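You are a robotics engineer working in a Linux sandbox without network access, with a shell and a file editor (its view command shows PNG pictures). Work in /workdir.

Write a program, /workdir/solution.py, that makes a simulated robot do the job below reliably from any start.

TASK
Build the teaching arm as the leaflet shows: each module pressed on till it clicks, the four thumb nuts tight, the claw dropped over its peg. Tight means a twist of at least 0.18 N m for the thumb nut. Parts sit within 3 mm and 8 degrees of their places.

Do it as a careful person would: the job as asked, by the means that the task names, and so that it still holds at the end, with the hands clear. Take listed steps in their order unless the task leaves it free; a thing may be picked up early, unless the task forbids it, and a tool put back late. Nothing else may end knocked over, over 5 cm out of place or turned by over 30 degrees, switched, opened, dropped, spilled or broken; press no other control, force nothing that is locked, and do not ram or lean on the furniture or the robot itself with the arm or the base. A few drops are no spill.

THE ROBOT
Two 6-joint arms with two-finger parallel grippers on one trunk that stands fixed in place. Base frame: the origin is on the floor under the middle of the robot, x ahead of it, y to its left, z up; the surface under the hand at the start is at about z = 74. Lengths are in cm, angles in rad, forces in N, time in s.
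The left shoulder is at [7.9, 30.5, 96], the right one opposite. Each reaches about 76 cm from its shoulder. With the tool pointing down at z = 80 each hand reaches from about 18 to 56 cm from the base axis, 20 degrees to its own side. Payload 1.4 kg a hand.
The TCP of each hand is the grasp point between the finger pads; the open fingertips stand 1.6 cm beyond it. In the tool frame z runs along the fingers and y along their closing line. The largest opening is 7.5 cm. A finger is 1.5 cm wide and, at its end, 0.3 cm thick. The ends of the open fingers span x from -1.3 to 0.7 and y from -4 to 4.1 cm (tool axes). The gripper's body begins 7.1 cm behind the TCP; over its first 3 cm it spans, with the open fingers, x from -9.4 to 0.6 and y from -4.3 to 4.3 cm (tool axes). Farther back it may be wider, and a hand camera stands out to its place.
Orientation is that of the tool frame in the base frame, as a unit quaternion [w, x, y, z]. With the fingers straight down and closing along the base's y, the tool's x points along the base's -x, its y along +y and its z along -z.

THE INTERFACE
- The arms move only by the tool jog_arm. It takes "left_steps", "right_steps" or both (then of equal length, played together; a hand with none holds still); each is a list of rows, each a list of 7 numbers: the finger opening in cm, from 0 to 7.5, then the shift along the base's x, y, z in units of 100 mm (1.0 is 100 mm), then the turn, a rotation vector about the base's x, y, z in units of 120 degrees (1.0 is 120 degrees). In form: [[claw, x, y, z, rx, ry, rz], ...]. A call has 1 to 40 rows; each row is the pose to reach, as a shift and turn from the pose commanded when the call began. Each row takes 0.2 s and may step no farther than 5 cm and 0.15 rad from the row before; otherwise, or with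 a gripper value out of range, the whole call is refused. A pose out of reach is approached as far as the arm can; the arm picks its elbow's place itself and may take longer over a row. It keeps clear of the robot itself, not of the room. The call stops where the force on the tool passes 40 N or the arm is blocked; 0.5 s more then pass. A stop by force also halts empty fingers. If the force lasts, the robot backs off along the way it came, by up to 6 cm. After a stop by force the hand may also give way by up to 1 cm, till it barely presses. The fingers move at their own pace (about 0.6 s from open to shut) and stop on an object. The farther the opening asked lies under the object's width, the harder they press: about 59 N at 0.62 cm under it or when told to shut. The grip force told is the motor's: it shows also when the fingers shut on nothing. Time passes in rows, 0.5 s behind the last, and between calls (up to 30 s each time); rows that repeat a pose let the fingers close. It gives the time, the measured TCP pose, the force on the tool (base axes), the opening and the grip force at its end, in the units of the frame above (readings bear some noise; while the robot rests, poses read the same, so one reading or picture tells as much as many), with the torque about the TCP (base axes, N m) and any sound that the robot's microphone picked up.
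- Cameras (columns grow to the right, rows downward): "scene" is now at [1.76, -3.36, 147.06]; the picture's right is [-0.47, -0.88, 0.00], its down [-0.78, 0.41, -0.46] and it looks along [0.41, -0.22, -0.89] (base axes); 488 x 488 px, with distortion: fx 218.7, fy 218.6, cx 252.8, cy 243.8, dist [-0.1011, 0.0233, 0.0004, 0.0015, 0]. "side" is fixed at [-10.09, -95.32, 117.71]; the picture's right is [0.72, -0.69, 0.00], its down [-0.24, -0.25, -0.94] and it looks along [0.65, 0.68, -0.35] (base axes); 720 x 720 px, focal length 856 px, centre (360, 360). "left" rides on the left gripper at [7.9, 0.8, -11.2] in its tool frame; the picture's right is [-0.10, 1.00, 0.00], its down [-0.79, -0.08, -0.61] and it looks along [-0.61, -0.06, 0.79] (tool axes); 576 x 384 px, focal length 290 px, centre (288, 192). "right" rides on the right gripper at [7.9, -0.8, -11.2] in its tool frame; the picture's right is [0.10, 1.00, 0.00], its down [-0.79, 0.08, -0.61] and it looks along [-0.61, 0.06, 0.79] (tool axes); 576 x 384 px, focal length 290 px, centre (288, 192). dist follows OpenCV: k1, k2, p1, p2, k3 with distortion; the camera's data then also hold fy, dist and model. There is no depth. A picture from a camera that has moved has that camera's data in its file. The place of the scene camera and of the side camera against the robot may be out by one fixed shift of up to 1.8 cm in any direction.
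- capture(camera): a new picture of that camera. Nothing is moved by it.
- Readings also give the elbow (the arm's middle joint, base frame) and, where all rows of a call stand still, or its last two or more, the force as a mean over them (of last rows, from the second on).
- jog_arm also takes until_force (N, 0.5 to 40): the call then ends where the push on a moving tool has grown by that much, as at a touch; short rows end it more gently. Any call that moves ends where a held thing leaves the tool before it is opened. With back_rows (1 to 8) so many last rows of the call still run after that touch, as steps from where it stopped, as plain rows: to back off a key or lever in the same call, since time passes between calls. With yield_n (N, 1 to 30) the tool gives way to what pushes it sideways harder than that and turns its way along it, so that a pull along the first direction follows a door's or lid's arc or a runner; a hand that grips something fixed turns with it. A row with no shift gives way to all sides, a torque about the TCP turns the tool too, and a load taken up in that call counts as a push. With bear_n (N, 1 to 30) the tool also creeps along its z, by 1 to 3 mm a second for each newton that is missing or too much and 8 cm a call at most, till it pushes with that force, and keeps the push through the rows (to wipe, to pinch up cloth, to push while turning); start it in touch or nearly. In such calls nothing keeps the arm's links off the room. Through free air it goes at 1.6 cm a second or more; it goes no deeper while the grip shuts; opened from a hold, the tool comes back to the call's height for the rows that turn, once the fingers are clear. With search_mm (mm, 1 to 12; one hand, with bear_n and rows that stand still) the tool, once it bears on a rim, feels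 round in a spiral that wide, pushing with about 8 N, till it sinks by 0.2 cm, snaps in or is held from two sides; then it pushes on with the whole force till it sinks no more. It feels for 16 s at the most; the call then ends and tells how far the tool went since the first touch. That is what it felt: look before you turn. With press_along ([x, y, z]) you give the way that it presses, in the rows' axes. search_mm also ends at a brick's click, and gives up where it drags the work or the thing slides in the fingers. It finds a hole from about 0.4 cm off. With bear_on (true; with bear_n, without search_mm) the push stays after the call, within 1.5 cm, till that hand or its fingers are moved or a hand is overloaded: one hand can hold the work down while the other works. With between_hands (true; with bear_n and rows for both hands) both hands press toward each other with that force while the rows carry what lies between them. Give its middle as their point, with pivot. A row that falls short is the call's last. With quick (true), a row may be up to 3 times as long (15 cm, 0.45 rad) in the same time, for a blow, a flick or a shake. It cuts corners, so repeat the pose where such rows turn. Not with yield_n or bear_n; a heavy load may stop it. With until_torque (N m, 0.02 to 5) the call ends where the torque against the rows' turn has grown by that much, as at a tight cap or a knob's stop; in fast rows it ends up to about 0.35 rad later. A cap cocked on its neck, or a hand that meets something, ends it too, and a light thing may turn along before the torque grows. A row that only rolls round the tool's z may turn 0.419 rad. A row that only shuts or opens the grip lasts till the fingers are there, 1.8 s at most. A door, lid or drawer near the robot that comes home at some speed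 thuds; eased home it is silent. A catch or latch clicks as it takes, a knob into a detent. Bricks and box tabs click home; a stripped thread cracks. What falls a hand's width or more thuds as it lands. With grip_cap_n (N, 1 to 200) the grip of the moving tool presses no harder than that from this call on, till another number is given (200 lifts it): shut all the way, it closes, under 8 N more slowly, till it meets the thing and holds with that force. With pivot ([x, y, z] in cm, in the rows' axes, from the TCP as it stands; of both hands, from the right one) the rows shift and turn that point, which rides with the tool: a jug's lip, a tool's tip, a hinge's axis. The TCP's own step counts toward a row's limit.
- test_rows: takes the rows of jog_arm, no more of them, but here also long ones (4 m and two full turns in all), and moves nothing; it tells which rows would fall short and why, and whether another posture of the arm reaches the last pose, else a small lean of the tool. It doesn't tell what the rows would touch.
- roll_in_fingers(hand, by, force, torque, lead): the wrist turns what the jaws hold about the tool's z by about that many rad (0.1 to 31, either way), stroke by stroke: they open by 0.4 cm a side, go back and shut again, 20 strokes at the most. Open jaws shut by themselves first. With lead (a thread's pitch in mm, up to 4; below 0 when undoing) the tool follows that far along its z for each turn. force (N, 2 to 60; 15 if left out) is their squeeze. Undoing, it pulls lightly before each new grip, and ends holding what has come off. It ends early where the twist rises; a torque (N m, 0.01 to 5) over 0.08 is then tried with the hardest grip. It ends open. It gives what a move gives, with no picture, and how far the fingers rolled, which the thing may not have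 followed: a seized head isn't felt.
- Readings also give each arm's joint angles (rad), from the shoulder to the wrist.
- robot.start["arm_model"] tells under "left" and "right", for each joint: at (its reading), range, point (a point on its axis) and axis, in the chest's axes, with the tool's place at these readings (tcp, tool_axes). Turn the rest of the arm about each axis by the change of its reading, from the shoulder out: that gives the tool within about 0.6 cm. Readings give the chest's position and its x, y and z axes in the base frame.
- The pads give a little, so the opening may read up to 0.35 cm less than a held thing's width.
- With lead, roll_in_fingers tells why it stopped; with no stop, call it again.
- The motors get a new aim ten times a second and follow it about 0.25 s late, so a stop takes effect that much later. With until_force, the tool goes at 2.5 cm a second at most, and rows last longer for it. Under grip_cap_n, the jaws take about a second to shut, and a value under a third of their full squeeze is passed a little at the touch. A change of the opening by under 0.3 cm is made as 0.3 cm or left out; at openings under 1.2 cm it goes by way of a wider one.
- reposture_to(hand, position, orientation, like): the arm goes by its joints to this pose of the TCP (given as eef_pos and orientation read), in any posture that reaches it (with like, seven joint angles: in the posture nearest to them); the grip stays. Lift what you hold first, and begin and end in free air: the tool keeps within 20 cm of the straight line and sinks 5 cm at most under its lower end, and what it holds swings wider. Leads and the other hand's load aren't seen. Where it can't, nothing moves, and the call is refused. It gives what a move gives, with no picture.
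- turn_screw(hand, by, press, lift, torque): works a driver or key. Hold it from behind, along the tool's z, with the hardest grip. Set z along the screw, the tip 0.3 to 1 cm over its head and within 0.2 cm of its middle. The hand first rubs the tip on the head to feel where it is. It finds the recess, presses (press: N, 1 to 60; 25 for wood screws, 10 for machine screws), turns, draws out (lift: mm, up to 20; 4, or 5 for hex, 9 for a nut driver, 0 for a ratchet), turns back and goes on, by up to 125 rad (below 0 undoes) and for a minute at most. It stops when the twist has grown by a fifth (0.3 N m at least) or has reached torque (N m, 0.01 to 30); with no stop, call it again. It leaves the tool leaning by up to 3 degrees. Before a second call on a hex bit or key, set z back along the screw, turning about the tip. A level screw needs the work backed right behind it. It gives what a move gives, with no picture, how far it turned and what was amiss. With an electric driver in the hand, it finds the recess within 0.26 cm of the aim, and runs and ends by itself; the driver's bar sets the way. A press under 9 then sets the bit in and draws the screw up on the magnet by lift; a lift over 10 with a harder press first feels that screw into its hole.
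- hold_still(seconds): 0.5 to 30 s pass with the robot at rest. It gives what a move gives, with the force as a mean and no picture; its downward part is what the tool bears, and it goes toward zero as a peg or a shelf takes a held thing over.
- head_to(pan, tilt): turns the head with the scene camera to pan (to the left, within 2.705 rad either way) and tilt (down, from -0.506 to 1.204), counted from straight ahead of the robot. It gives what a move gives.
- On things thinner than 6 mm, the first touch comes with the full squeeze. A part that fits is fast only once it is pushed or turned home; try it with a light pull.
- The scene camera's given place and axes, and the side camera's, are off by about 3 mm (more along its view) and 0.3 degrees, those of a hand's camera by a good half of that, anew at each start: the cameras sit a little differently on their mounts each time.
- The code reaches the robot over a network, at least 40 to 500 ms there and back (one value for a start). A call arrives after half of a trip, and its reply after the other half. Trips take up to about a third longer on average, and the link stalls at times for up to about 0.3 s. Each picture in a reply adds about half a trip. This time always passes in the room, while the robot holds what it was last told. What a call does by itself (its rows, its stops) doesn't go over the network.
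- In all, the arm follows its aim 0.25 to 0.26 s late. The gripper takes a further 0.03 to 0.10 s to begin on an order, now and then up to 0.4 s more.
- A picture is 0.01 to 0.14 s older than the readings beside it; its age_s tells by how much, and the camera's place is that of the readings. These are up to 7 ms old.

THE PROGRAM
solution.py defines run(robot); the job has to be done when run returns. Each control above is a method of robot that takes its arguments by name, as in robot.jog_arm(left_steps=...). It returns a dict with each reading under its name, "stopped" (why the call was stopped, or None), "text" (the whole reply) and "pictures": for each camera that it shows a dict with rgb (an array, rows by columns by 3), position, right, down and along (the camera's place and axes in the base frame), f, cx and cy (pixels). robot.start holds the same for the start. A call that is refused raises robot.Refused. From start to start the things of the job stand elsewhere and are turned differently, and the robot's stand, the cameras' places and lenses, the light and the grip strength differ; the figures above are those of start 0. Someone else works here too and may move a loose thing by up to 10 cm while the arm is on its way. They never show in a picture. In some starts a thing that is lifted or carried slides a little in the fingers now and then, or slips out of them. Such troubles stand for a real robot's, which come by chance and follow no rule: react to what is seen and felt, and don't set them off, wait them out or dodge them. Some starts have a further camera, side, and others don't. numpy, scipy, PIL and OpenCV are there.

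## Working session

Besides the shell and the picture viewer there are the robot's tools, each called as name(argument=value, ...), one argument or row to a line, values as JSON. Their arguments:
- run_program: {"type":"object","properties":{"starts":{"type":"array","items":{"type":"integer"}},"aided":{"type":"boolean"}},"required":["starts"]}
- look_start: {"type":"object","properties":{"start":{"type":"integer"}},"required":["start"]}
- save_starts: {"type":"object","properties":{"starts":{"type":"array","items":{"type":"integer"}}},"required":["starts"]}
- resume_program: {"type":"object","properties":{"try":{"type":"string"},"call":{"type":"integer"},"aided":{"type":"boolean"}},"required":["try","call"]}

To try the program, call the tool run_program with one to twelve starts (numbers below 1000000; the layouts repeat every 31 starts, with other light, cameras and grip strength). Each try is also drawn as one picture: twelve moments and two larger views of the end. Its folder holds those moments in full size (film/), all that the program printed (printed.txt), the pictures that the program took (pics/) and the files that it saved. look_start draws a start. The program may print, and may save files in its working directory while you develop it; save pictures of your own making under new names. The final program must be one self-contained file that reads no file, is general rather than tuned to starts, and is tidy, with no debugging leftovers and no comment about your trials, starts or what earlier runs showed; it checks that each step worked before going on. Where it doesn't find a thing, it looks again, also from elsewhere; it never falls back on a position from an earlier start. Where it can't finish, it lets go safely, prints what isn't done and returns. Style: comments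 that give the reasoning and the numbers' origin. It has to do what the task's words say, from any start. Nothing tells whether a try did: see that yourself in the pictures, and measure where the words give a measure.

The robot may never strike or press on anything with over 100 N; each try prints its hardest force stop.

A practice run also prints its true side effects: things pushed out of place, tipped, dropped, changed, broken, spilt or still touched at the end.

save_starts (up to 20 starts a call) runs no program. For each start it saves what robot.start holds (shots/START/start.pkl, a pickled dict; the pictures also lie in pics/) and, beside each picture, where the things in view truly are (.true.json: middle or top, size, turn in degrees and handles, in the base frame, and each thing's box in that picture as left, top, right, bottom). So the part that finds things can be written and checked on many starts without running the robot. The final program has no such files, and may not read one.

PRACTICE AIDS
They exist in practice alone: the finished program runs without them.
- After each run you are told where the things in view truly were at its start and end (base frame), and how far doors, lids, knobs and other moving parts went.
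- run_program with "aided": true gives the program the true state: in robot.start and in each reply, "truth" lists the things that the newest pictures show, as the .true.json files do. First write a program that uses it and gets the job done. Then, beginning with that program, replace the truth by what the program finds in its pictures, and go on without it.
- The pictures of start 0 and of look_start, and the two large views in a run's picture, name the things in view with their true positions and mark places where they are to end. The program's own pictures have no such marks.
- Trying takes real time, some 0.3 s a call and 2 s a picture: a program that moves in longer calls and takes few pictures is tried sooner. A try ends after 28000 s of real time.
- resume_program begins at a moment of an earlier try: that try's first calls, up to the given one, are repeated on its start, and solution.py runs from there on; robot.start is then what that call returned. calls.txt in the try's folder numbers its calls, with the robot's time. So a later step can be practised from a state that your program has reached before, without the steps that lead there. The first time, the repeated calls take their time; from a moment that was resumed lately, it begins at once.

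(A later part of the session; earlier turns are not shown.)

```bash
cd /workdir/dev; cat kin.py core.py shapes.py; cat par.json
```

```text
import numpy as np, pickle, time
from scipy.spatial.transform import Rotation as Rot
J=[0,1,3,4,5,6]
def rv(v): return Rot.from_rotvec(v).as_matrix()
def logR(R): return Rot.from_matrix(R).as_rotvec()
def Rz(a): return rv([0,0,a])
def quatR(q): return Rot.from_quat([q[1],q[2],q[3],q[0]]).as_matrix()
DOWN=np.diag([-1.,1,-1])
def toolR(yaw,tilt=0,side=0):
    # yaw: heading of the camera; tilt>0 fingers point outward
    return Rz(yaw)@rv([side,0,0])@rv([0,-tilt,0])@DOWN
class Kin:
    def __init__(s,start,hand):
        m=start['arm_model'][hand]
        s.q0=np.array(m['at'])[J]; s.rng=np.array(m['range'])[J]
        s.P=np.array(m['point'])[J]+[0,0,96.]; s.A=np.array(m['axis'])[J]; s.A/=np.linalg.norm(s.A,axis=1)[:,None]
        s.p0=np.array(m['tcp'])+[0,0,96.]; U,_,V=np.linalg.svd(np.array(m['tool_axes']).T); s.R0=U@V
    def fk(s,q,jac=False):
        R=np.eye(3); t=np.zeros(3); ax=[];pt=[]
        for i in range(6):
            ax.append(R@s.A[i]); pt.append(R@s.P[i]+t)
            Ri=rv(s.A[i]*(q[i]-s.q0[i])); t=t+R@(s.P[i]-Ri@s.P[i]); R=R@Ri
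        p=R@s.p0+t; Rt=R@s.R0
        if not jac: return p,Rt
        ax=np.array(ax);pt=np.array(pt)
        return p,Rt,np.vstack([np.cross(ax,p-pt).T,ax.T]),ax,pt
    def ik(s,p,R,q=None):
        q=np.array(s.q0 if q is None else q,float)
        for it in range(60):
            pc,Rc,Jm,_,_=s.fk(q,True)
            e=np.r_[p-pc,20*logR(R@Rc.T)]; Jm=Jm*np.r_[1,1,1,20,20,20][:,None]
            if np.abs(e).max()<1e-3: break
            dq=np.linalg.solve(Jm.T@Jm+0.5*np.eye(6),Jm.T@e); dq*=min(1,0.3/np.abs(dq).max())
            q=np.clip(q+dq,s.rng[:,0],s.rng[:,1])
        return q,np.linalg.norm(e)
class Rig:
    def __init__(s,robot):
        s.r=robot; s.last=dict(robot.start); s.kin={h:Kin(robot.start,h) for h in('left','right')}; s.grip={'left':7.5,'right':7.5}; s.log=[]; s.pics=[]
    def upd(s,r,tag=''):
        s.last.update(r); s.log.append((tag,{k:v for k,v in r.items() if k not in('pictures','text','truth')})); return r
    def pose(s,h): return np.array(s.last[h+'_eef_pos']),quatR(s.last[h+'_orientation'])
    def q(s,h): return np.array(s.last[h+'_joint angles'])[J]
    def rel(s,h,dp,dr=(0,0,0),step=3.0,rstep=0.12,hold=0,**kw):
        dp=np.array(dp,float);dr=np.array(dr,float)
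        n=int(max(1,np.ceil(np.linalg.norm(dp)/step),np.ceil(np.linalg.norm(dr)/rstep)))
        rows=[[s.grip[h],*(dp*min(i,n)/n/10),*(dr*min(i,n)/n/np.radians(120))] for i in range(1,n+1+hold)]
        rows=[[float(x) for x in r] for r in rows]
        return s.upd(s.r.jog_arm(**{h+'_steps':rows},**kw),('rel',h,dp,dr))
    def goto(s,h,p,R,**kw):
        p0,R0=s.pose(h); return s.rel(h,np.array(p)-p0,logR(R@R0.T),**kw)
    def shot(s,h,tag=''):
        r=s.r.capture(camera=h); pic=dict(r['pictures'][h]); pic['tag']=tag; pic['hand']=h; pic['truth']=r.get('truth')
        pic['read']={k:v for k,v in s.last.items() if k not in('pictures','text','truth','arm_model')}
        s.pics.append(pic); return pic
    def save(s):
        pickle.dump({'pics':s.pics,'log':s.log,'start':dict(s.r.start)},open('data.pkl','wb'))
def backproj(pic,u,v,z):
    import cv2
    K=np.array([[pic['f'],0,pic['cx']],[0,pic.get('fy',pic['f']),pic['cy']],[0,0,1]])
    x,y=cv2.undistortPoints(np.array([[[u,v]]],float),K,np.array(pic.get('dist',[0,0,0,0,0]),float))[0,0]
    d=np.array(pic['along'])+x*np.array(pic['right'])+y*np.array(pic['down']); o=np.array(pic['position'])
    return o+d*(z-o[2])/d[2]
import numpy as np, cv2
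from scipy.spatial import ConvexHull

def unit(v): return v/np.linalg.norm(v,axis=-1,keepdims=True)
def turn(v): return cv2.Rodrigues(np.array(v,float))[0]
def turn_of(R): return cv2.Rodrigues(np.ascontiguousarray(R,float))[0].ravel()
def pose(p=(0,0,0),R=None,yaw=0.):
    T=np.eye(4); T[:3,:3]=turn([0,0,yaw]) if R is None else R; T[:3,3]=p; return T
def inv(T): return pose(-T[:3,:3].T@T[:3,3],T[:3,:3].T)
def move(T,P): return np.asarray(P,float)@T[:3,:3].T+T[:3,3]
def step(x): return pose(x[:3],turn(x[3:]))
def step_of(T): return np.r_[T[:3,3],turn_of(T[:3,:3])]

(ANY,TABLE,BLACK,SLATE,GREY,WHITE,ORANGE,GOLD,GREEN,RED,BLUE,ALU,STEEL,FINGER)=range(14)
MATN='any table black slate grey white orange gold green red blue alu steel finger'.split()
def box(m,x,y,z,yaw=0.):
    r=np.array([(-a/2,a/2) if np.isscalar(a) else a for a in (x,y,z)],float)
    return r.mean(1),(r[:,1]-r[:,0])/2,turn([0,0,yaw]),False,m
def rod(m,d,x,y,z):
    k=[i for i,a in enumerate((x,y,z)) if not np.isscalar(a)][0]; a=(x,y,z)[k]
    c=np.array([np.mean(v) for v in (x,y,z)])
    return c,np.array([d/2,d/2,abs(a[1]-a[0])/2]),np.roll(np.eye(3),k+1,0),True,m
def frame(m,x,y,lx,ly,w,z):
    return [box(m,(x-lx/2,x+lx/2),(y+s*(ly-w)/2-w/2,y+s*(ly-w)/2+w/2),z) for s in(-1,1)]+[box(m,(x+s*(lx-w)/2-w/2,x+s*(lx-w)/2+w/2),(y-ly/2,y+ly/2),z) for s in(-1,1)]
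CORN=np.array([[x,y,z] for x in(-1,1) for y in(-1,1) for z in(-1,1)],float)
class Shape:
    def __init__(s,solids):
        s.C,s.H,s.R,s.round,s.mat=map(np.array,zip(*solids))
        s.corners=(s.C[:,None]+np.einsum('mij,mkj->mki',s.R,CORN*s.H[:,None])).reshape(-1,3)
        s.lo,s.hi=s.corners.min(0),s.corners.max(0); s.mid=(s.lo+s.hi)/2; s.radius=np.linalg.norm(s.hi-s.lo)/2
    def cast(s,o,d):
        """first hit of rays o+t*d (own frame): t, material, normal"""
        oo=np.einsum('mji,mj->mi',s.R,o-s.C)[:,:,None].astype('f4'); dd=(s.R.transpose(0,2,1)@d.T).astype('f4')+1e-9
        h=s.H[:,:,None].astype('f4'); mid=-oo/dd; half=np.abs(h/dd); near=mid-half; far=mid+half
        r=s.round
        if r.any():
            a=dd[r,0]**2+dd[r,1]**2; b=-(oo[r,0]*dd[r,0]+oo[r,1]*dd[r,1])/a
            q=(h[r,0]**2-(oo[r,0]+b*dd[r,0])**2-(oo[r,1]+b*dd[r,1])**2)/a
            w=np.sign(q)*np.sqrt(np.abs(q))
            near[r,0]=near[r,1]=b-w; far[r,0]=far[r,1]=b+w
        t=near.max(1); t[(t>far.min(1))|(t<0)]=np.inf
        m=t.argmin(0); i=np.arange(len(d)); t=t[m,i]; k=near[m,:,i].argmax(1)
        n=np.zeros((len(d),3)); n[i,k]=-np.sign(dd[m,k,i])
        side=s.round[m]&(k<2)&np.isfinite(t)
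        n[side,:2]=(oo[m[side],:2,0]+t[side,None]*dd[m[side],:2,i[side]])/s.H[m[side],:2]
        return t,s.mat[m],np.einsum('nij,nj->ni',s.R[m],n)
    def edges(s,eye,gap):
        """solid index, place in the solid's unit cube and direction of points on the edges facing the eye"""
        I,U,D=[],[],[]
        for m in range(len(s.C)):
            e=s.R[m].T@(eye-s.C[m]); h=s.H[m]; n0=len(U)
            def line(k,u):
                n=int(2*h[k]/gap+.5)
                if n:
                    p=np.tile(u,(n,1)).astype(float); p[:,k]=(np.arange(n)+.5)/n*2-1; U.append(p); D.append(np.tile(np.eye(3)[k],(n,1)))
            if s.round[m]:
                n=max(8,int(2*np.pi*h[0]/gap)); a=np.arange(n)*2*np.pi/n; c,sn=np.cos(a),np.sin(a)
                for z in(-1,1):
                    ok=(z*e[2]>h[2])|(c*e[0]+sn*e[1]>h[0])
                    if h[2]<.03 and z*e[2]<0: continue
                    U.append(np.c_[c,sn,np.full(n,z)][ok]); D.append(np.c_[-sn,c,0*c][ok])
                r=np.hypot(e[0],e[1])
                if r>h[0]*1.05:
                    for a in np.arctan2(e[1],e[0])+np.array([-1,1])*np.arccos(h[0]/r): line(2,[np.cos(a),np.sin(a),0])
            else:
                for k in range(3):
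                    i,j=(k+1)%3,(k+2)%3
                    for a in(-1,1):
                        for b in(-1,1):
                            if h[i]<.03 and a*e[i]<0 or h[j]<.03 and b*e[j]<0: continue
                            if a*e[i]>h[i] or b*e[j]>h[j]:
                                u=np.zeros(3); u[i],u[j]=a,b; line(k,u)
            I+= [m]*sum(len(u) for u in U[n0:])
        I=np.array(I,int); U=np.vstack(U); D=np.vstack(D)
        return I,U,np.einsum('nij,nj->ni',s.R[I],D)
    def points(s,I,U): return s.C[I]+np.einsum('nij,nj->ni',s.R[I],U*s.H[I])
class Hull:
    def __init__(s,P,mat):
        s.corners=np.array(P,float); s.eq=np.unique(ConvexHull(s.corners).equations.round(6),axis=0); s.mat=mat
        s.mid=(s.corners.min(0)+s.corners.max(0))/2; s.radius=np.linalg.norm(s.corners-s.mid,axis=1).max()
    def cast(s,o,d):
        den=d@s.eq[:,:3].T+1e-12; t=-(s.eq[:,:3]@o+s.eq[:,3])/den
        near=np.where(den<0,t,-np.inf); far=np.where(den>0,t,np.inf).min(1); k=near.argmax(1); t=near.max(1)
        t[(t>far)|(t<0)]=np.inf
        return t,np.full(len(d),s.mat),s.eq[k,:3]
def cast(items,d,table):
    """items: (shape, pose in camera frame); d: rays (z=1); table: pose of the table plane in camera frame"""
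    n=table[:3,2]; t=(n@table[:3,3])/(d@n+1e-12); t[t<0]=np.inf
    mat=np.where(t<200,TABLE,ANY); N=np.tile(n,(len(d),1)); who=np.full(len(d),-1); dn=unit(d)
    for k,(sh,T) in enumerate(items):
        c=move(T,sh.mid); b=dn@c
        i=np.flatnonzero((c@c-b*b<sh.radius**2)&(b>-sh.radius))
        if len(i):
            tk,mk,nk=sh.cast(-T[:3,:3].T@T[:3,3],d[i]@T[:3,:3]); hit=tk<t[i]+1e-3; hit&=np.isfinite(tk); i=i[hit]
            t[i],mat[i],N[i],who[i]=tk[hit],mk[hit],nk[hit]@T[:3,:3].T,k
    return t,mat,N,who
from core import *
import json,os
PAR=dict(
 base=dict(lx=22.2,ly=13.4,z=1.4,th=.5,sx0=-9.0,sx1=0.2,sy=3.6,sd=.55,sz=6.5,tz=5.7,vx=-4.4,vlx=4.7,vly=2.7,fw=.3,fz=1.8,bx=7.0,by=-3.6,blx=6.3,bly=3.7,cx=7.0,cy=3.3,clx=6.3,cly=4.7,ux=9.5,uy=5.1,ud=3.2),
 battery=dict(lx=5.6,ly=3.0,z=1.9),
 board=dict(lx=5.6,ly=4.0,z=1.3,gz=1.42,gx=5.4,gy=3.8,hx=1.5,hlx=1.4,hly=2.4,hz=1.7,plx=.6,ply=1.6,pz=2.4,chx=-1.3,chy=0.,chl=1.4,chz=1.55,wx=-1.2,wy=1.45,wlx=2.4,wly=.6,wz=1.7),
 radio=dict(lx=1.4,ly=2.4,z=1.96,mx=.8,my=1.7),
 servo=dict(lx=4.0,ly=2.0,z=3.4,b0=1.1,b1=2.2,cd=1.4,cz=4.4,px=1.0,py=.6,pz=5.3),
 spacer=dict(d=1.4,z=3.8,hd=.66),
 nut=dict(d=2.6,z=1.3,hd=.62),
 deck=dict(lx=11.2,ly=9.4,z=.6,ew=2.0,wy=5.4,hx=4.6,hy=3.6,hd=.7,cd=1.6),
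 stand=dict(lx=11.2,ly=8.6,z=.3),
 tray=dict(lx=20.,ly=10.,z=.8),
 disc=dict(d=5.2,z=1.3,px=1.4,py=1.0,pz=2.2),
 shoulder=dict(lx=4.0,ly=2.6,z=3.6,oz=.6,ox=4.1,oy=2.7,hd=2.1,hz=1.9,ht=.2,px=1.4,py=1.0,pz=4.5),
 upper=dict(lx=3.0,ly=3.4,t=.3,z=6.0,ix=2.8,b=1.4,t0=5.2,px=1.2,py=1.0,pz=6.9,hd=1.,h0=2.4,h1=4.1),
 elbow=dict(lx=3.0,ly=2.4,z=2.8,hd=1.5,hz=1.6,ht=.2,px=1.4,py=1.0,pz=3.7),
 forearm=dict(x0=-1.4,x1=1.4,ly=2.2,z=1.7,x2=6.4,t=.25,fz=.4,fy=1.7,x3=9.6,px=1.4,py=1.0,pz=2.6,qx=8.2,qlx=1.2,qly=.8,qz=1.2),
 head=dict(lx=2.2,ly=2.2,z=2.2,hd=1.3,hz=1.3,ht=.4),
 claw=dict(lx=2.8,ly=3.0,z=2.05,gx=.5,gy=.72,gd=1.35,gz=2.2,ax=1.4,ay=1.2,bx=3.7,by=2.35,cx=6.1,cy=1.6,t=.45,z0=.4,z1=1.6),
)
if os.path.exists('/workdir/dev/par.json'):
    for k,v in json.load(open('/workdir/dev/par.json')).items(): PAR[k].update({a:b for a,b in v.items() if a in PAR[k]})
class NS:
    def __init__(s,d): s.__dict__.update(d)
def span(c,l): return (c-l/2,c+l/2)
def build(name,par=None):
    p=NS(par or PAR[name]); S=(-1,1)
    if name=='base':
        o=[box(SLATE,p.lx,p.ly,(p.z-p.th,p.z))]
        for x in(p.sx0,p.sx1):
            for s in S: o+=[rod(STEEL,p.sd,x,s*p.sy,(p.z,p.tz)),rod(ALU,p.sd,x,s*p.sy,(p.tz,p.sz))]
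        o+=frame(WHITE,p.vx,0,p.vlx,p.vly,p.fw,(p.z,p.fz))+frame(WHITE,p.bx,p.by,p.blx,p.bly,p.fw,(p.z,p.fz))+frame(WHITE,p.cx,p.cy,p.clx,p.cly,p.fw,(p.z,p.fz))
        o+=[rod(BLACK,p.ud,a*p.ux,b*p.uy,(0,.15)) for a in S for b in S]
    if name=='battery': o=[box(BLUE,p.lx,p.ly,(0,p.z))]
    if name=='board': o=[box(BLACK,p.lx,p.ly,(0,p.z)),box(GREEN,p.gx,p.gy,(p.z,p.gz)),box(WHITE,span(p.hx,p.hlx),p.hly,(p.gz,p.hz)),box(GOLD,span(p.hx,p.plx),p.ply,(p.hz,p.pz)),box(BLACK,span(p.chx,p.chl),span(p.chy,p.chl),(p.gz,p.chz)),box(WHITE,span(p.wx,p.wlx),span(p.wy,p.wly),(p.gz,p.wz))]
    if name=='radio': o=[box(RED,p.lx,p.ly,(0,p.z)),box(ALU,p.mx,p.my,(p.z,p.z+.04))]
    if name=='servo': o=[box(BLACK,p.lx,p.ly,(0,p.b0)),box(STEEL,p.lx,p.ly,(p.b0,p.b1)),box(BLACK,p.lx,p.ly,(p.b1,p.z)),rod(WHITE,p.cd,0,0,(p.z,p.cz)),box(GOLD,p.px,p.py,(p.cz,p.pz))]
    if name=='spacer': o=[rod(ALU,p.d,0,0,(0,p.z)),rod(BLACK,p.hd,0,0,(-.01,p.z+.01))]
    if name=='nut': o=[rod(GOLD,p.d,0,0,(0,p.z)),rod(ANY,p.hd,0,0,(-.01,p.z+.01))]
    if name=='deck':
        o=[box(ORANGE,p.lx-.1,p.wy,(0,p.z))]+[box(ORANGE,span(s*(p.lx-p.ew)/2,p.ew),p.ly,(0,p.z)) for s in S]
        o+=[rod(ANY,p.hd,a*p.hx,b*p.hy,(p.z-.01,p.z+.01)) for a in S for b in S]+[rod(ANY,p.cd,0,0,(p.z-.01,p.z+.01))]
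    if name in('stand','tray'): o=[box(WHITE,p.lx,p.ly,(0,p.z))]
    if name=='disc': o=[rod(WHITE,p.d,0,0,(0,p.z)),box(GREY,p.px,p.py,(p.z,p.pz))]
    if name=='shoulder': o=[box(ORANGE,p.ox,p.oy,(0,p.oz)),box(BLACK,p.lx,p.ly,(p.oz,p.z)),box(GREY,p.px,p.py,(p.z,p.pz)),rod(WHITE,p.hd,0,(-p.ly/2-p.ht,p.ly/2+p.ht),p.hz)]
    if name=='elbow': o=[box(BLACK,p.lx,p.ly,(0,p.z)),box(GREY,p.px,p.py,(p.z,p.pz)),rod(WHITE,p.hd,0,(-p.ly/2-p.ht,p.ly/2+p.ht),p.hz)]
    if name=='upper':
        o=[box(ORANGE,p.lx,span(s*(p.ly-p.t)/2,p.t),(0,p.z)) for s in S]+[box(SLATE,p.ix,p.ly-2*p.t,(0,p.b)),box(GREY,p.ix,p.ly-2*p.t,(p.t0,p.z)),box(GREY,p.px,p.py,(p.z,p.pz))]
        o+=[rod(ANY,p.hd,0,span(s*(p.ly-p.t)/2,p.t+.02),z) for s in S for z in(p.h0,p.h1)]
    if name=='forearm':
        o=[box(ORANGE,(p.x0,p.x1),p.ly,(0,p.z))]+[box(ORANGE,(p.x1,p.x2),span(s*(p.ly-p.t)/2,p.t),(0,p.z)) for s in S]+[box(ORANGE,(p.x1,p.x3),p.fy,(0,p.fz)),box(GREY,p.px,p.py,(p.z,p.pz)),box(GREY,span(p.qx,p.qlx),p.qly,(p.fz,p.qz))]
    if name=='head': o=[box(WHITE,p.lx,p.ly,(0,p.z)),rod(BLACK,p.hd,(p.lx/2,p.lx/2+p.ht),0,p.hz)]
    if name=='claw':
        o=[box(BLACK,p.lx,p.ly,(0,p.z))]+[rod(WHITE,p.gd,p.gx,s*p.gy,(p.z,p.gz)) for s in S]
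        for s in S:
            for (x0,y0),(x1,y1) in(((p.ax,p.ay),(p.bx,p.by)),((p.bx,p.by),(p.cx,p.cy))):
                o.append(box(GREY,span((x0+x1)/2,np.hypot(x1-x0,y1-y0)),span(s*(y0+y1)/2,p.t),(p.z0,p.z1),s*np.arctan2(y1-y0,x1-x0)))
    return Shape(o)
{"base": {"lx": 21.763756425982727, "ly": 12.998564881405228, "z": 1.3847565493870104, "th": 0.613913407506845, "sx0": -8.70134681655288, "sx1": 0.2940481399647604, "sy": 3.5973462478066773, "sd": 0.5578383630839895, "sz": 6.377361940308913, "tz": 5.596767322504801, "vx": -4.2125964077667435, "vlx": 4.651026954657235, "vly": 2.6671666439488018, "fw": 0.2883249887748796, "fz": 1.8738609493224145, "bx": 6.788311368432419, "by": -3.790780056573499, "blx": 6.2870130892409515, "bly": 3.6910893762438115, "cx": 6.788456530080891, "cy": 3.017396968561507, "clx": 6.266918007137804, "cly": 4.6664474482489995, "ux": 9.48243357137854, "uy": 5.084780315906296, "ud": 3.1669665637715596}, "battery": {"lx": 5.5189411164819235, "ly": 2.931634371593075, "z": 1.780910641876308}, "board": {"lx": 5.481211059887385, "ly": 3.9070750939152035, "z": 1.3469654694261748, "gz": 1.4429692053847805, "gx": 5.284561544850192, "gy": 3.699966150324314, "hx": 1.3899936571876577, "hlx": 1.3758406317102958, "hly": 2.373958973133451, "hz": 1.7068307906927813, "plx": 0.43169047637958097, "ply": 1.5450815965445113, "pz": 2.336820490333595, "chx": -1.276605215053638, "chy": -0.08315614990932793, "chl": 1.3566323701908212, "chz": 1.5608140716755312, "wx": -1.308605959013767, "wy": 1.400873547004168, "wlx": 2.2029405375250333, "wly": 0.5942191776227942, "wz": 1.6200955344978794}, "radio": {"lx": 1.3459621203790717, "ly": 2.3401082985244885, "z": 1.9289544210314906, "mx": 0.8266029289062, "my": 1.6570847819066974}, "servo": {"lx": 3.9167936727838732, "ly":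 1.9261145022301427, "z": 3.5040528100544153, "b0": 1.1129726643153393, "b1": 2.2893518827854487, "cd": 1.4816061995995244, "cz": 4.4224027143062115, "px": 0.9701120837597934, "py": 0.549015939402447, "pz": 5.22315855295605}, "spacer": {"d": 1.3942496765404768, "z": 3.7688563354284086, "hd": 0.6252336030869177}, "nut": {"d": 2.584636176716596, "z": 1.2349998807560856, "hd": 0.600662273985721}, "deck": {"lx": 11.183319241106537, "ly": 9.367779097861218, "z": 0.5426148959240921, "ew": 2.1755466317831726, "wy": 5.195143947464931, "hx": 4.50105972235735, "hy": 3.599660307811932, "hd": 0.6754525786149082, "cd": 1.5891647768128152}, "stand": {"lx": 10.347777541640347, "ly": 7.889151207061777, "z": 0.33585313295667}, "tray": {"lx": 19.97970598731179, "ly": 9.949568898423196, "z": 0.6993999160574293}, "disc": {"d": 5.17525165524647, "z": 1.2681582816568775, "px": 1.335119847896459, "py": 0.7906507244624265, "pz": 2.158600569189736}, "shoulder": {"lx": 4.15096232026368, "ly": 2.3410249842732176, "z": 3.3470674569789285, "oz": 0.7864599358873863, "ox": 4.196048387847681, "oy": 2.400479429150848, "hd": 2.009240872054835, "hz": 2.0794330075630367, "ht": 0.2280307379598817, "px": 1.3588144613617792, "py": 0.8296815269057987, "pz": 4.2388252740312025}, "upper": {"lx": 2.959386716779611, "ly": 2.9647913380091615, "t": 0.30164520523852095, "z": 5.754659977901804, "ix": 2.738884109395692, "b": 1.3532696900480723, "t0": 4.982693106626547, "px": 1.33826126558276, "py": 0.8422581409222836, "pz": 6.631966900053144, "hd": 1.0493247667316135, "h0": 2.2830929564946745, "h1": 3.9862862169089435}, "elbow": {"lx": 3.1499392219660933, "ly": 1.9361028833843512, "z": 2.6610808560098467, "hd": 1.5003516385947648, "hz": 1.6780723844152245, "ht": 0.21936242032527495, "px": 1.3599486978601523, "py": 0.8297968298502265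, "pz": 3.5387890901628545}, "forearm": {"x0": -1.380616250325721, "x1": 1.380323187225016, "ly": 2.379715547960999, "z": 1.737237323386489, "x2": 5.770419859856463, "t": 0.2785973551013794, "fz": 0.4525653028037128, "fy": 1.9289572741156222, "x3": 8.935586793991906, "px": 1.3232415482921431, "py": 0.809548150895805, "pz": 2.629299805296559, "qx": 7.493734881324024, "qlx": 1.3561820295370308, "qly": 0.8128187582277069, "qz": 1.3426127596328077}, "head": {"lx": 2.1817776464920544, "ly": 2.5731011544208147, "z": 2.3531080782299667, "hd": 1.2493484305646085, "hz": 1.5749103901786194, "ht": 0.4822049622934568}, "claw": {"lx": 2.9534266930285247, "ly": 3.312106687932998, "z": 1.9708068500734122, "gx": 0.4939260116013774, "gy": 0.8009220194197119, "gd": 1.3884868362628047, "gz": 2.194452107649224, "ax": 1.3937232698801731, "ay": 1.3058926536277458, "bx": 3.652846559031525, "by": 2.2819208167046856, "cx": 6.002409411814406, "cy": 1.413454138119001, "t": 0.5865493450852145, "z0": 0.021188837444813015, "z1": 1.1326142743443004}}
```

```bash
cd /workdir/dev; cat vis.py arm.py vw.py ba0.py; cat col.json
```

```text
from core import *
import json,os
TABLE_Z=74.
# colour features against the table's: log red/green, log blue/green, log brightness
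def feat(rgb):
    l=np.log(np.asarray(rgb,'f4')+10); return np.stack([l[...,0]-l[...,1],l[...,2]-l[...,1],l.mean(-1)],-1)
_c={TABLE:(120,155,200),BLACK:(45,47,55),SLATE:(85,85,100),GREY:(115,120,140),WHITE:(215,215,225),ORANGE:(190,90,45),GOLD:(160,135,50),GREEN:(35,115,65),RED:(170,40,50),BLUE:(45,95,190),ALU:(170,178,190),STEEL:(110,125,150),FINGER:(65,67,75)}
MU=np.zeros((14,3)); SD=np.tile([.1,.1,.35],(14,1))
for m,c in _c.items(): MU[m]=feat(c)-feat(_c[TABLE])
SD[TABLE]=(.06,.06,.25); SD[ANY]=(.5,.5,.8); SD[STEEL]=(.2,.2,.6)
for m in(ORANGE,GOLD,GREEN,RED,BLUE): SD[m]=(.2,.25,.35)
COV=np.array([np.diag(s**2) for s in SD])
if os.path.exists('/workdir/dev/col.json'):
    d=json.load(open('/workdir/dev/col.json')); MU=np.array(d['mu']); COV=np.array(d['cov'])
WH=np.array([np.linalg.cholesky(np.linalg.inv(c)) for c in COV]).astype('f4')
LOGN=np.log(np.linalg.det(WH))-np.log(np.linalg.det(WH[ANY]))
def misfit(F,m):
    z=np.einsum('...i,...ij->...j',F-MU[m].astype('f4'),WH[m]); return (z*z).sum(-1)
class View:
    def __init__(s,pic):
        s.rgb=pic['rgb']; s.h,s.w=s.rgb.shape[:2]
        s.f=np.array([pic['f'],pic.get('fy',pic['f'])]); s.c=np.array([pic['cx'],pic['cy']])-.5; s.dist=pic.get('dist')
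        U,_,V=np.linalg.svd(np.array([pic['right'],pic['down'],pic['along']]).T); s.read=pose(pic['position'],U@V)
        s.img=s.rgb.astype('f4'); F=feat(cv2.GaussianBlur(s.img,(0,0),.6))
        f=F[::4,::4].reshape(-1,3); blue=f[:,1]-f[:,0]
        f=f[(blue>.2)&(blue<.75)&(f[:,2]>4.2)]
        s.ref=np.median(f,0) if len(f)>200 else feat(_c[TABLE])
        s.F=F-s.ref
    def project(s,P):
        p=P[...,:2]/np.maximum(P[...,2:],.5)
        if s.dist:
            k1,k2,p1,p2,_=s.dist; x,y=p[...,0],p[...,1]; r=x*x+y*y; g=1+k1*r+k2*r*r
            p=np.stack([x*g+2*p1*x*y+p2*(r+2*x*x),y*g+p1*(r+2*y*y)+2*p2*x*y],-1)
        return p*s.f+s.c
    def rays(s,uv):
        p=(np.asarray(uv,float).reshape(-1,2)-s.c)/s.f
        if s.dist: p=cv2.undistortPoints(p[:,None],np.eye(3),np.array(s.dist,float))[:,0]
        return np.c_[p,np.ones(len(p))]
    def at(s,img,uv): return cv2.remap(img,uv.astype('f4'),None,cv2.INTER_LINEAR,borderMode=cv2.BORDER_REPLICATE)
class Edges:
    """model edge points of one thing, each with up to three steps in the picture that could be it"""
    def __init__(s,view,items,k,table,reach,gap=4.):
        sh,T=items[k]; s.view=view; s.n=0
        eye=-T[:3,:3].T@T[:3,3]; dist=np.linalg.norm(eye-sh.mid)
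        if move(T,sh.mid)[2]<3: return
        I,U,D=sh.edges(eye,gap*dist/view.f[0]); P=sh.points(I,U); Q=move(T,P); uv=view.project(Q)
        tan=view.project(move(T,P+.02*D))-uv; ln=np.linalg.norm(tan,axis=1)
        ok=(Q[:,2]>3)&(uv>4).all(1)&(uv<[view.w-5,view.h-5]).all(1)&(ln>.25*.02*view.f[0]/np.maximum(Q[:,2],1))
        if ok.sum()<4: return
        I,U,P,Q,uv,tan=I[ok],U[ok],P[ok],Q[ok],uv[ok],unit(tan[ok]); nrm=tan[:,::-1]*[1,-1]; n=len(P)
        offs=np.array([-2.2,-.4,.4,2.2])
        t,mat,N,who=cast(items,view.rays(uv[:,None]+offs[:,None]*nrm[:,None]),table)
        t,mat,N,who=t.reshape(n,4),mat.reshape(n,4),N.reshape(n,4,3),who.reshape(n,4)
        z=Q[:,2:]; ok=(t[:,1:3]>z-.25).all(1)&((who[:,1:3]==k)&(t[:,1:3]<z+.35)).any(1)
        ok&=~((who!=k)&(t<z-.3)).any(1)
        a,b=mat[:,1],mat[:,2]; crease=(N[:,1]*N[:,2]).sum(1)<.8
        ok&=(a!=b)|crease
        wide=(mat[:,0]==a)&(mat[:,3]==b)
        if ok.sum()<4: return
        I,U,P,uv,tan,nrm,a,b,wide=[v[ok] for v in(I,U,P,uv,tan,nrm,a,b,wide)]; n=len(P)
        sp=np.arange(-reach-2,reach+2.1,.5); line=uv[:,None]+sp[:,None]*nrm[:,None]
        prof=sum(view.at(view.img,line+j*tan[:,None]) for j in(-1.2,0,1.2))/3; F=view.at(view.F,line)
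        d=prof[:,5:-3]-prof[:,3:-5]; g=d.mean(-1); grad=np.sqrt(g*g+.5*((d-g[...,None])**2).mean(-1))
        fa=misfit(F[:,:-8],a[:,None]); fb=misfit(F[:,8:],b[:,None])
        fit=1/(1+(fa/14)**2)/(1+(fb/14)**2)
        want=MU[b]-MU[a]; got=F[:,7:-1]-F[:,1:-7]; W=np.array([2,2,1.])
        known=(a!=ANY)&(b!=ANY)&(a!=STEEL)&(b!=STEEL)&(np.linalg.norm(want*W,axis=1)>.3)
        cos=(unit(got*W+1e-6)*unit(want*W+1e-6)[:,None]).sum(-1)
        fit=fit*np.where(known[:,None],np.clip(.2+1.3*cos,0,1),.6)
        score=grad**2/(grad**2+8**2)*np.maximum(fit,0)
        peak=np.zeros_like(score); m=(grad[:,1:-1]>=grad[:,:-2])&(grad[:,1:-1]>grad[:,2:]); peak[:,1:-1]=score[:,1:-1]*m
        j=np.argsort(-peak,1)[:,:3]; r=np.arange(n)[:,None]; s.w=peak[r,j]; j=np.clip(j,1,grad.shape[1]-2)
        l,c,u=grad[r,j-1],grad[r,j],grad[r,j+1]
        s.off=sp[4:-4][j]+.5*np.clip(.5*(l-u)/np.minimum(l-2*c+u,-1e-6),-.5,.5)
        s.trust=np.where(a==b,.25,1)*np.where(wide,1,.4)*np.where((a==STEEL)|(b==STEEL)|(a==ANY)|(b==ANY),.5,1)
        s.I,s.U,s.P,s.uv,s.nrm,s.n,s.a,s.b=I,U,P,uv,nrm,n,a,b
    def system(s,T,sigma):
        """residuals, weights and their slopes for a shift and a turn about the thing's origin (camera axes)"""
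        Q=move(T,s.P); r=s.off-((s.view.project(Q)-s.uv)*s.nrm).sum(1)[:,None]
        w=s.w*np.exp(-.5*(r/sigma)**2); tot=w.sum(1); s.hit=tot/(tot+.15)
        s.res=(w*r).sum(1)/(tot+1e-12); nf=s.nrm*s.view.f/Q[:,2:]
        G=np.c_[nf,-(nf*Q[:,:2]).sum(1)/Q[:,2]]
        return s.res,s.hit*s.trust,np.c_[G,np.cross(Q-T[:3,3],G)]
def draw(view,E,Ts,k=3,box=None,flip=False):
    im=cv2.resize(view.rgb,None,fx=k,fy=k,interpolation=cv2.INTER_CUBIC)
    for e,T in zip(E,Ts):
        if e.n:
            e.system(T,1.); uv=(view.project(move(T,e.P))+.5)*k-.5
            for p,h in zip(uv,e.hit): cv2.circle(im,tuple(np.round(p*8).astype(int)),10,(0,255,0) if h>.5 else (255,0,0),-1,cv2.LINE_AA,3)
    if box: im=im[box[1]*k:box[3]*k,box[0]*k:box[2]*k]
    return im[::-1,::-1].copy() if flip else im
def gain(F,m):
    """log likelihood of colour features under a material, against a colour at random"""
    return np.log(.08+np.exp(LOGN[m]-.5*misfit(F,m))).astype('f4')
class Window:
    """part of a picture on a coarse grid, with what is known to be in it"""
    def __init__(s,view,others,table,lo,hi,px,masks=()):
        s.view,s.px,s.table=view,px,table; s.lo=np.floor(lo)
        s.uv=np.stack(np.meshgrid(np.arange(s.lo[0],hi[0],px),np.arange(s.lo[1],hi[1],px)),-1); size=s.uv.shape[:2]
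        s.F=view.at(view.F,s.uv); t,mat,_,_=cast(others,view.rays(s.uv),table); mat=mat.reshape(size); s.t=t.reshape(size); s.mat=mat
        s.open=((s.uv>0)&(s.uv<[view.w-1,view.h-1])).all(-1)&(cv2.dilate((mat==FINGER).astype('u1'),np.ones((3,3)),iterations=int(np.ceil(4/px)))==0)
        s.back=np.maximum(gain(s.F,mat),gain(s.F,TABLE)); s.back=np.maximum(s.back,0); s.maps={}
    def slide(s,sh,T):
        """score of the thing at every shift in the window; returns the map and the shift of its first cell"""
        uv=s.view.project(move(T,sh.corners)); a=np.floor((uv.min(0)-s.lo)/s.px); b=np.ceil((uv.max(0)-s.lo)/s.px)+1
        g=np.stack(np.meshgrid(np.arange(a[0],b[0]),np.arange(a[1],b[1])),-1)*s.px+s.lo
        if g.shape[0]>s.uv.shape[0] or g.shape[1]>s.uv.shape[1]: return None,None,0
        t,mat,_=sh.cast(-T[:3,:3].T@T[:3,3],s.view.rays(g)@T[:3,:3]); mat=np.where(np.isfinite(t),mat,-1).reshape(g.shape[:2]); S=0
        for m in np.unique(mat[mat>ANY]):
            if m not in s.maps: s.maps[m]=(np.clip(gain(s.F,m)-s.back,-3,3)*s.open).astype('f4')
            S=S+cv2.matchTemplate(s.maps[m],(mat==m).astype('f4'),cv2.TM_CCORR)
        return S,-a*s.px,(mat>ANY).sum()
def search(view,Tc,sh,T0,others,radius,yaws,n=24):
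    """best place within radius of T0 at each yaw offset: list of (score, share, pose); Tc camera pose"""
    Ci=inv(Tc); table=Ci@pose((0,0,TABLE_Z)); c=move(T0,sh.mid)
    ring=c+[[x*(radius+sh.radius),y*(radius+sh.radius),z*(sh.hi[2]-sh.lo[2])/2] for x in(-1,1) for y in(-1,1) for z in(-1,1)]
    Q=move(Ci,ring); cq=move(Ci,c)
    if cq[2]<5: return []
    uv=view.project(Q); size=2*sh.radius*view.f[0]/cq[2]; px=max(size/n,.7); u0=view.project(cq)
    if (u0<-size).any() or (u0>[view.w+size,view.h+size]).any(): return []
    win=Window(view,others,table,np.maximum(uv.min(0),u0-size-200),np.minimum(uv.max(0),u0+size+200),px); out=[]
    for yaw in yaws:
        T=pose(c,yaw=yaw)@pose(-c)@T0; S,first,area=win.slide(sh,Ci@T)
        if S is None: continue
        sh_uv=np.stack(np.meshgrid(np.arange(S.shape[1]),np.arange(S.shape[0])),-1)*px+first+u0
        d=view.rays(sh_uv)@Tc[:3,:3].T; P=Tc[:3,3]+d*((c[2]-Tc[2,3])/np.minimum(d[:,2],-1e-3))[:,None]
        S=np.where(np.linalg.norm(P-c,axis=1)<radius,S.ravel(),-1e9); i=S.argmax()
        out.append((S[i]*(px*cq[2]/view.f[0])**2,S[i]/max(area,1),pose(P[i]-c)@T))
    return sorted(out,key=lambda o:-o[0])
MOUNT={h:pose((7.89,.78*s,-11.25),np.linalg.svd(M)[0]@np.linalg.svd(M)[2]) for h,s in(('left',1),('right',-1)) for M in[np.array([[-.0975*s,-.787,-.609],[.995,-.077*s,-.06*s],[0,-.612,.791]])]}
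def finger(s):
    sec=[(1.65,-.8,.25,.28),(-1,-2.8,.5,.72),(-5,-5.6,.4,2.55),(-7.1,-7.5,.4,2.7)]
    pts=[[[x,s*y,z] for x in(x0,x1) for y in(0,t)] for z,x0,x1,t in sec]
    return [Hull(pts[0]+pts[1],FINGER),Hull(pts[1]+pts[2]+pts[3],FINGER)]
FINGERS={s:finger(s) for s in(-1,1)}
PALM=Shape([box(FINGER,(-9.4,.6),13,(-9,-6.0))])
def hand_items(gap,mount):
    M=inv(mount); return [(f,M@pose((0,s*gap/2,0))) for s in(-1,1) for f in FINGERS[s]]+[(PALM,M)]
from ba0 import *
RUNS={0:'004_start0',18:'005_start18',24:'005_start24'}
state=pickle.load(open('state.pkl','rb'))
W=np.r_[1,1,1,15,15,15]
for s,S in state.items():
    D=load(RUNS[s])
    for h in('left','right'):
        K=Kin(D['start'],h); rows=[]; qp=None
        for i,Tc in S['cams'].items():
            p=D['pics'][i]
            if p['hand']!=h or p['tag']=='finger': continue
            v=View(p); Tr=v.read@inv(MOUNT[h]); Tt=Tc@inv(MOUNT[h]); q=np.array(p['read'][h+'_joint angles'])[J]
            q,_=K.ik(Tr[:3,3],Tr[:3,:3],q); p_,R_,Jm,ax,pt=K.fk(q,True)
            e=np.r_[Tt[:3,3]-Tr[:3,3],turn_of(Tt[:3,:3]@Tr[:3,:3].T)]
            com=p_+R_@[-4.4,0,-14]; masses=[(pt[2],2,1.0),(pt[3],3,.7),(com,6,1.)]
            tau=np.array([sum(m*np.cross(c-pt[j],[0,0,-1])@ax[j] for c,n,m in masses if j<n) for j in range(6)])/50
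            Mt=np.block([[R_,np.zeros((3,3))],[np.zeros((3,3)),R_]])
            qprev=np.array(D['pics'][i-1]['read'][h+'_joint angles'])[J]
            rows.append(dict(e=e,off=Jm,mount=Mt,grav=(Jm*tau)[:,1:5],scale=Jm*(q-K.q0),back=Jm*np.sign(q-qprev),base=np.eye(6)[:,:3]))
        if len(rows)<8: continue
        for keys in(['off','mount'],['off','mount','grav'],['off','mount','grav','scale'],['off','mount','grav','back'],['off','mount','grav','base']):
            A=np.vstack([np.hstack([r[k] for k in keys])*W[:,None] for r in rows]); b=np.concatenate([r['e']*W for r in rows])
            pr=np.concatenate([dict(off=[.03]*6,mount=[.15]*3+[.003]*3,grav=[.03]*4,scale=[.01]*6,back=[.01]*6,base=[.3]*3)[k] for k in keys])
            x=np.linalg.solve(A.T@A/.05**2+np.diag(1/pr**2),A.T@b/.05**2); r=(b-A@x).reshape(-1,6)/W
            print(s,h,keys[2:],'rms cm',r[:,:3].std(0),'deg',np.degrees(r[:,3:].std(0)), np.degrees(x[:6]) if len(keys)==3 else '',x[6:9] if len(keys)==3 else '', np.degrees(x[12:]) if len(keys)==3 else np.degrees(x[16:]) if 'base' not in keys else x[16:])
import pickle, numpy as np, cv2
def load(run): return pickle.load(open(f'/workdir/runs/{run}/data.pkl','rb'))
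def sheet(ims,cols,path='/workdir/v/a.png',labels=None):
    h=max(i.shape[0] for i in ims); w=max(i.shape[1] for i in ims); rows=(len(ims)+cols-1)//cols
    W=np.zeros((rows*h,cols*w,3),np.uint8)
    for k,i in enumerate(ims):
        y,x=(k//cols)*h,(k%cols)*w; W[y:y+i.shape[0],x:x+i.shape[1]]=i
        if labels is not None: cv2.putText(W,str(labels[k]),(x+4,y+16),0,0.55,(255,255,0),1,cv2.LINE_AA)
    cv2.imwrite(path,W[...,::-1])
def up(im,box,k,flip=False):
    x0,y0,x1,y1=box; o=cv2.resize(np.ascontiguousarray(im[y0:y1,x0:x1]),None,fx=k,fy=k,interpolation=cv2.INTER_CUBIC)
    return o[::-1,::-1].copy() if flip else o
# step 1: camera poses from the base alone, then joint offsets
import sys; sys.path.insert(0,'/workdir/dev')
from vis import *
from shapes import *
from kin import Kin,J
from vw import *
import time
np.set_printoptions(precision=2,suppress=True,linewidth=200)
NAMES={'arm base':'base','battery pack':'battery','spacer':'spacer','deck plate':'deck','claw':'claw','control board':'board','radio module':'radio','base servo':'servo','thumb nut':'nut','turret disc':'disc','large joint servo':'shoulder'}
SH={n:build(n) for n in PAR}
def truth_things(truth):
    o=[]
    for t in truth:
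        n=NAMES[t['name']]; T=pose((*t['centre'][:2],t['foot_top_z'][0]),yaw=np.radians(t['yaw'])); T=T@pose(-SH[n].mid*[1,1,0]) if n=='claw' else T
        o.append([n,T])
    P=np.array([T[:3,3] for n,T in o if n in('nut','spacer')]); T=[T for n,T in o if n=='nut'][0]
    o.append(['tray',pose((*P.mean(0)[:2],74),T[:3,:3])]); T=[T for n,T in o if n=='deck'][0]; o.append(['stand',pose((*T[:2,3],74),T[:3,:3])])
    return o
def fit_cam(v,Tc,things,hand,reaches=(10,5,3),only=None):
    for reach in reaches:
        Ci=inv(Tc); items=[(SH[n],Ci@T) for n,T in things]+hand
        E=[(Edges(v,items,k,Ci@pose((0,0,74)),reach),T) for k,(n,T) in enumerate(things) if only is None or n in only]; E=[e for e in E if e[0].n]
        for sg in np.geomspace(reach*.7,max(.8,reach/5),6):
            H=np.diag([4,4,4,400,400,400.]); g=np.zeros(6); Ci=inv(Tc)
            for e,T in E:
                To=Ci@T; r,w,Jm=e.system(To,sg); Jm=np.c_[Jm[:,:3],Jm[:,3:]+np.cross(To[:3,3],Jm[:,:3])]
                H+=Jm.T@(Jm*w[:,None])/sg**2; g+=Jm.T@(w*r)/sg**2
            Tc=Tc@inv(step(np.linalg.solve(H,g)))
    return Tc,E
def coarse(v,Tc,things,hand):
    Ci=inv(Tc); items=[(SH[n],Ci@T) for n,T in things]; px=4
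    g=np.stack(np.meshgrid(np.arange(-48,v.w+48,px),np.arange(-48,v.h+48,px)),-1); tab=Ci@pose((0,0,74))
    mat=cast(items,v.rays(g),tab)[1].reshape(g.shape[:2]); w=Window(v,hand,tab,np.zeros(2),[v.w,v.h],px); S=0
    for m in np.unique(mat):
        if m>TABLE: S=S+cv2.matchTemplate((mat==m).astype('f4'),(np.clip(gain(w.F,m)-w.back,-3,3)*w.open).astype('f4'),cv2.TM_CCORR)
    if np.isscalar(S): return Tc
    j,i=np.unravel_index(S.argmax(),S.shape); du,dv=(i*px-48)/v.f[0],(j*px-48)/v.f[0]
    return Tc@step([0,0,0,-dv*.85,du*.85,0])
if __name__=='__main__':
  for run in('004_start0','005_start18','005_start24'):
    D=load(run); s=int(run.split('start')[1]); things=truth_things(json.load(open(f'/workdir/shots/{s}/pics/000_left.true.json'))['things']); ims=[];lab=[]; out={}
    for i,p in enumerate(D['pics']):
        if p['hand'] not in MOUNT: continue
        t0=time.time(); v=View(p); hand=hand_items(p['read'][p['hand']+'_finger_gap'],MOUNT[p['hand']])
        Tc=coarse(v,v.read,things,hand); Tc,E=fit_cam(v,Tc,things,hand,(14,8,4))
        n=sum(e.n for e,_ in E); hit=sum(e.hit.sum() for e,_ in E); d=step_of(inv(v.read@inv(MOUNT[p['hand']]))@Tc@inv(MOUNT[p['hand']]))
        out[i]=(Tc,n,hit)
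        if i%4==0: print(i,p['hand'],p['tag'],n,round(hit/max(n,1),2),d[:3],np.degrees(d[3:]),round(time.time()-t0,2))
        if p['tag']=='base': ims.append(draw(v,[e for e,_ in E],[inv(Tc)@T for _,T in E],2,(60,0,520,280))); lab.append(i)
    pickle.dump(out,open(f'/workdir/dev/cam0_{s}.pkl','wb'))
    if s==18: sheet([ims[k] for k in(0,2,8,10)],2,labels=lab)
{"mu": [[0.0, 0.0, 0.0], [-0.003208961570635438, 0.0026382675860077143, -0.06092118099331856], [0.12070493400096893, -0.0643552839756012, -1.1612095832824707], [0.15301333367824554, -0.08937607705593109, -0.49283283948898315], [0.141174778342247, -0.07985438406467438, -0.5623584389686584], [0.18584513664245605, -0.17481443285942078, 0.23985213041305542], [0.7554253339767456, -0.6559511423110962, -0.2767210006713867], [0.34956109523773193, -0.8978636860847473, -0.32888054847717285], [-0.35689231753349304, -0.561273992061615, -0.5696563720703125], [1.1744294166564941, -0.022716639563441277, -0.8818995356559753], [-0.2488144338130951, 0.3916889727115631, -0.5037172436714172], [0.16681380569934845, -0.13921038806438446, 0.04822899401187897], [0.06548818945884705, -0.020794715732336044, -0.5053942203521729], [0.16375581920146942, -0.11947652697563171, -0.7831973433494568]], "cov": [[[0.25, 0.0, 0.0], [0.0, 0.25, 0.0], [0.0, 0.0, 0.6400000000000001]], [[0.0005362254790331315, -3.176307506725541e-05, 0.00044303188774417595], [-3.176307506725541e-05, 0.0004811099293804935, -0.0005055885645486721], [0.00044303188774417595, -0.0005055885645486721, 0.018681117415926516]], [[0.002825335691895835, -0.0018570143290809517, 0.005826160593932243], [-0.0018570143290809517, 0.0028967392831163344, -0.006466067549810363], [0.005826160593932243, -0.006466067549810363, 0.05763258338284143]], [[0.0005295213965806367, -5.7525164196683365e-05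, -0.0001227672941028643], [-5.7525164196683365e-05, 0.0005801433947411433, 4.4808884184764334e-05], [-0.0001227672941028643, 4.4808884184764334e-05, 0.013522859979245022]], [[0.0009492326614041881, -0.0003988167920893658, 0.0022368567437961264], [-0.0003988167920893658, 0.0009899033484331314, -0.0031546860933206957], [0.0022368567437961264, -0.0031546860933206957, 0.0645792815302629]], [[0.0006482689189392163, -8.906191534181658e-05, -0.0004936629466301748], [-8.906191534181658e-05, 0.0005228361153897963, -0.0003096561176524865], [-0.0004936629466301748, -0.0003096561176524865, 0.02452289232978693]], [[0.013572892357584443, -0.012023451245351313, -0.013220884912776943], [-0.012023451245351313, 0.019205126280149455, 0.007750177923056476], [-0.013220884912776943, 0.007750177923056476, 0.042905429634176664]], [[0.001186945490223442, -0.0012478045752574805, -0.0031217277785503352], [-0.0012478045752574805, 0.00809963626784077, 0.005291195066421366], [-0.0031217277785503352, 0.005291195066421366, 0.0436973279834734]], [[0.0736546153821625, -0.006638305594920248, 0.030613174907773148], [-0.006638305594920248, 0.004315684968181091, -0.004139472975941317], [0.030613174907773148, -0.004139472975941317, 0.02379001471100122]], [[0.012383712595333904, -0.00016928934465995608, -0.0035893075766879213], [-0.00016928934465995608, 0.00152335940431995, -0.0011062152514002787], [-0.0035893075766879213, -0.0011062152514002787, 0.03676696150004042]], [[0.01287629169026604, -0.007752037559278538, 0.019740066729118745], [-0.007752037559278538, 0.005702098176006332, -0.013223821836290112], [0.019740066729118745, -0.013223821836290112, 0.07902060575812003]], [[0.0011677118188801242, -0.0008762672585119408, 0.0010224481075481525], [-0.0008762672585119408, 0.0015479723094050915, -0.0016706330929376954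], [0.0010224481075481525, -0.0016706330929376954, 0.023811625654238]], [[0.004403659073487412, -0.0029061880951663116, -0.00376151656609482], [-0.0029061880951663116, 0.0027792276240075583, 0.002602840684948464], [-0.00376151656609482, 0.002602840684948464, 0.039462981769603084]], [[0.0008180738287904496, -0.000304366136986934, 0.0015676015274411635], [-0.000304366136986934, 0.0009269066462010798, -0.0018439861527375537], [0.0015676015274411635, -0.0018439861527375537, 0.031762444564027915]]]}
```

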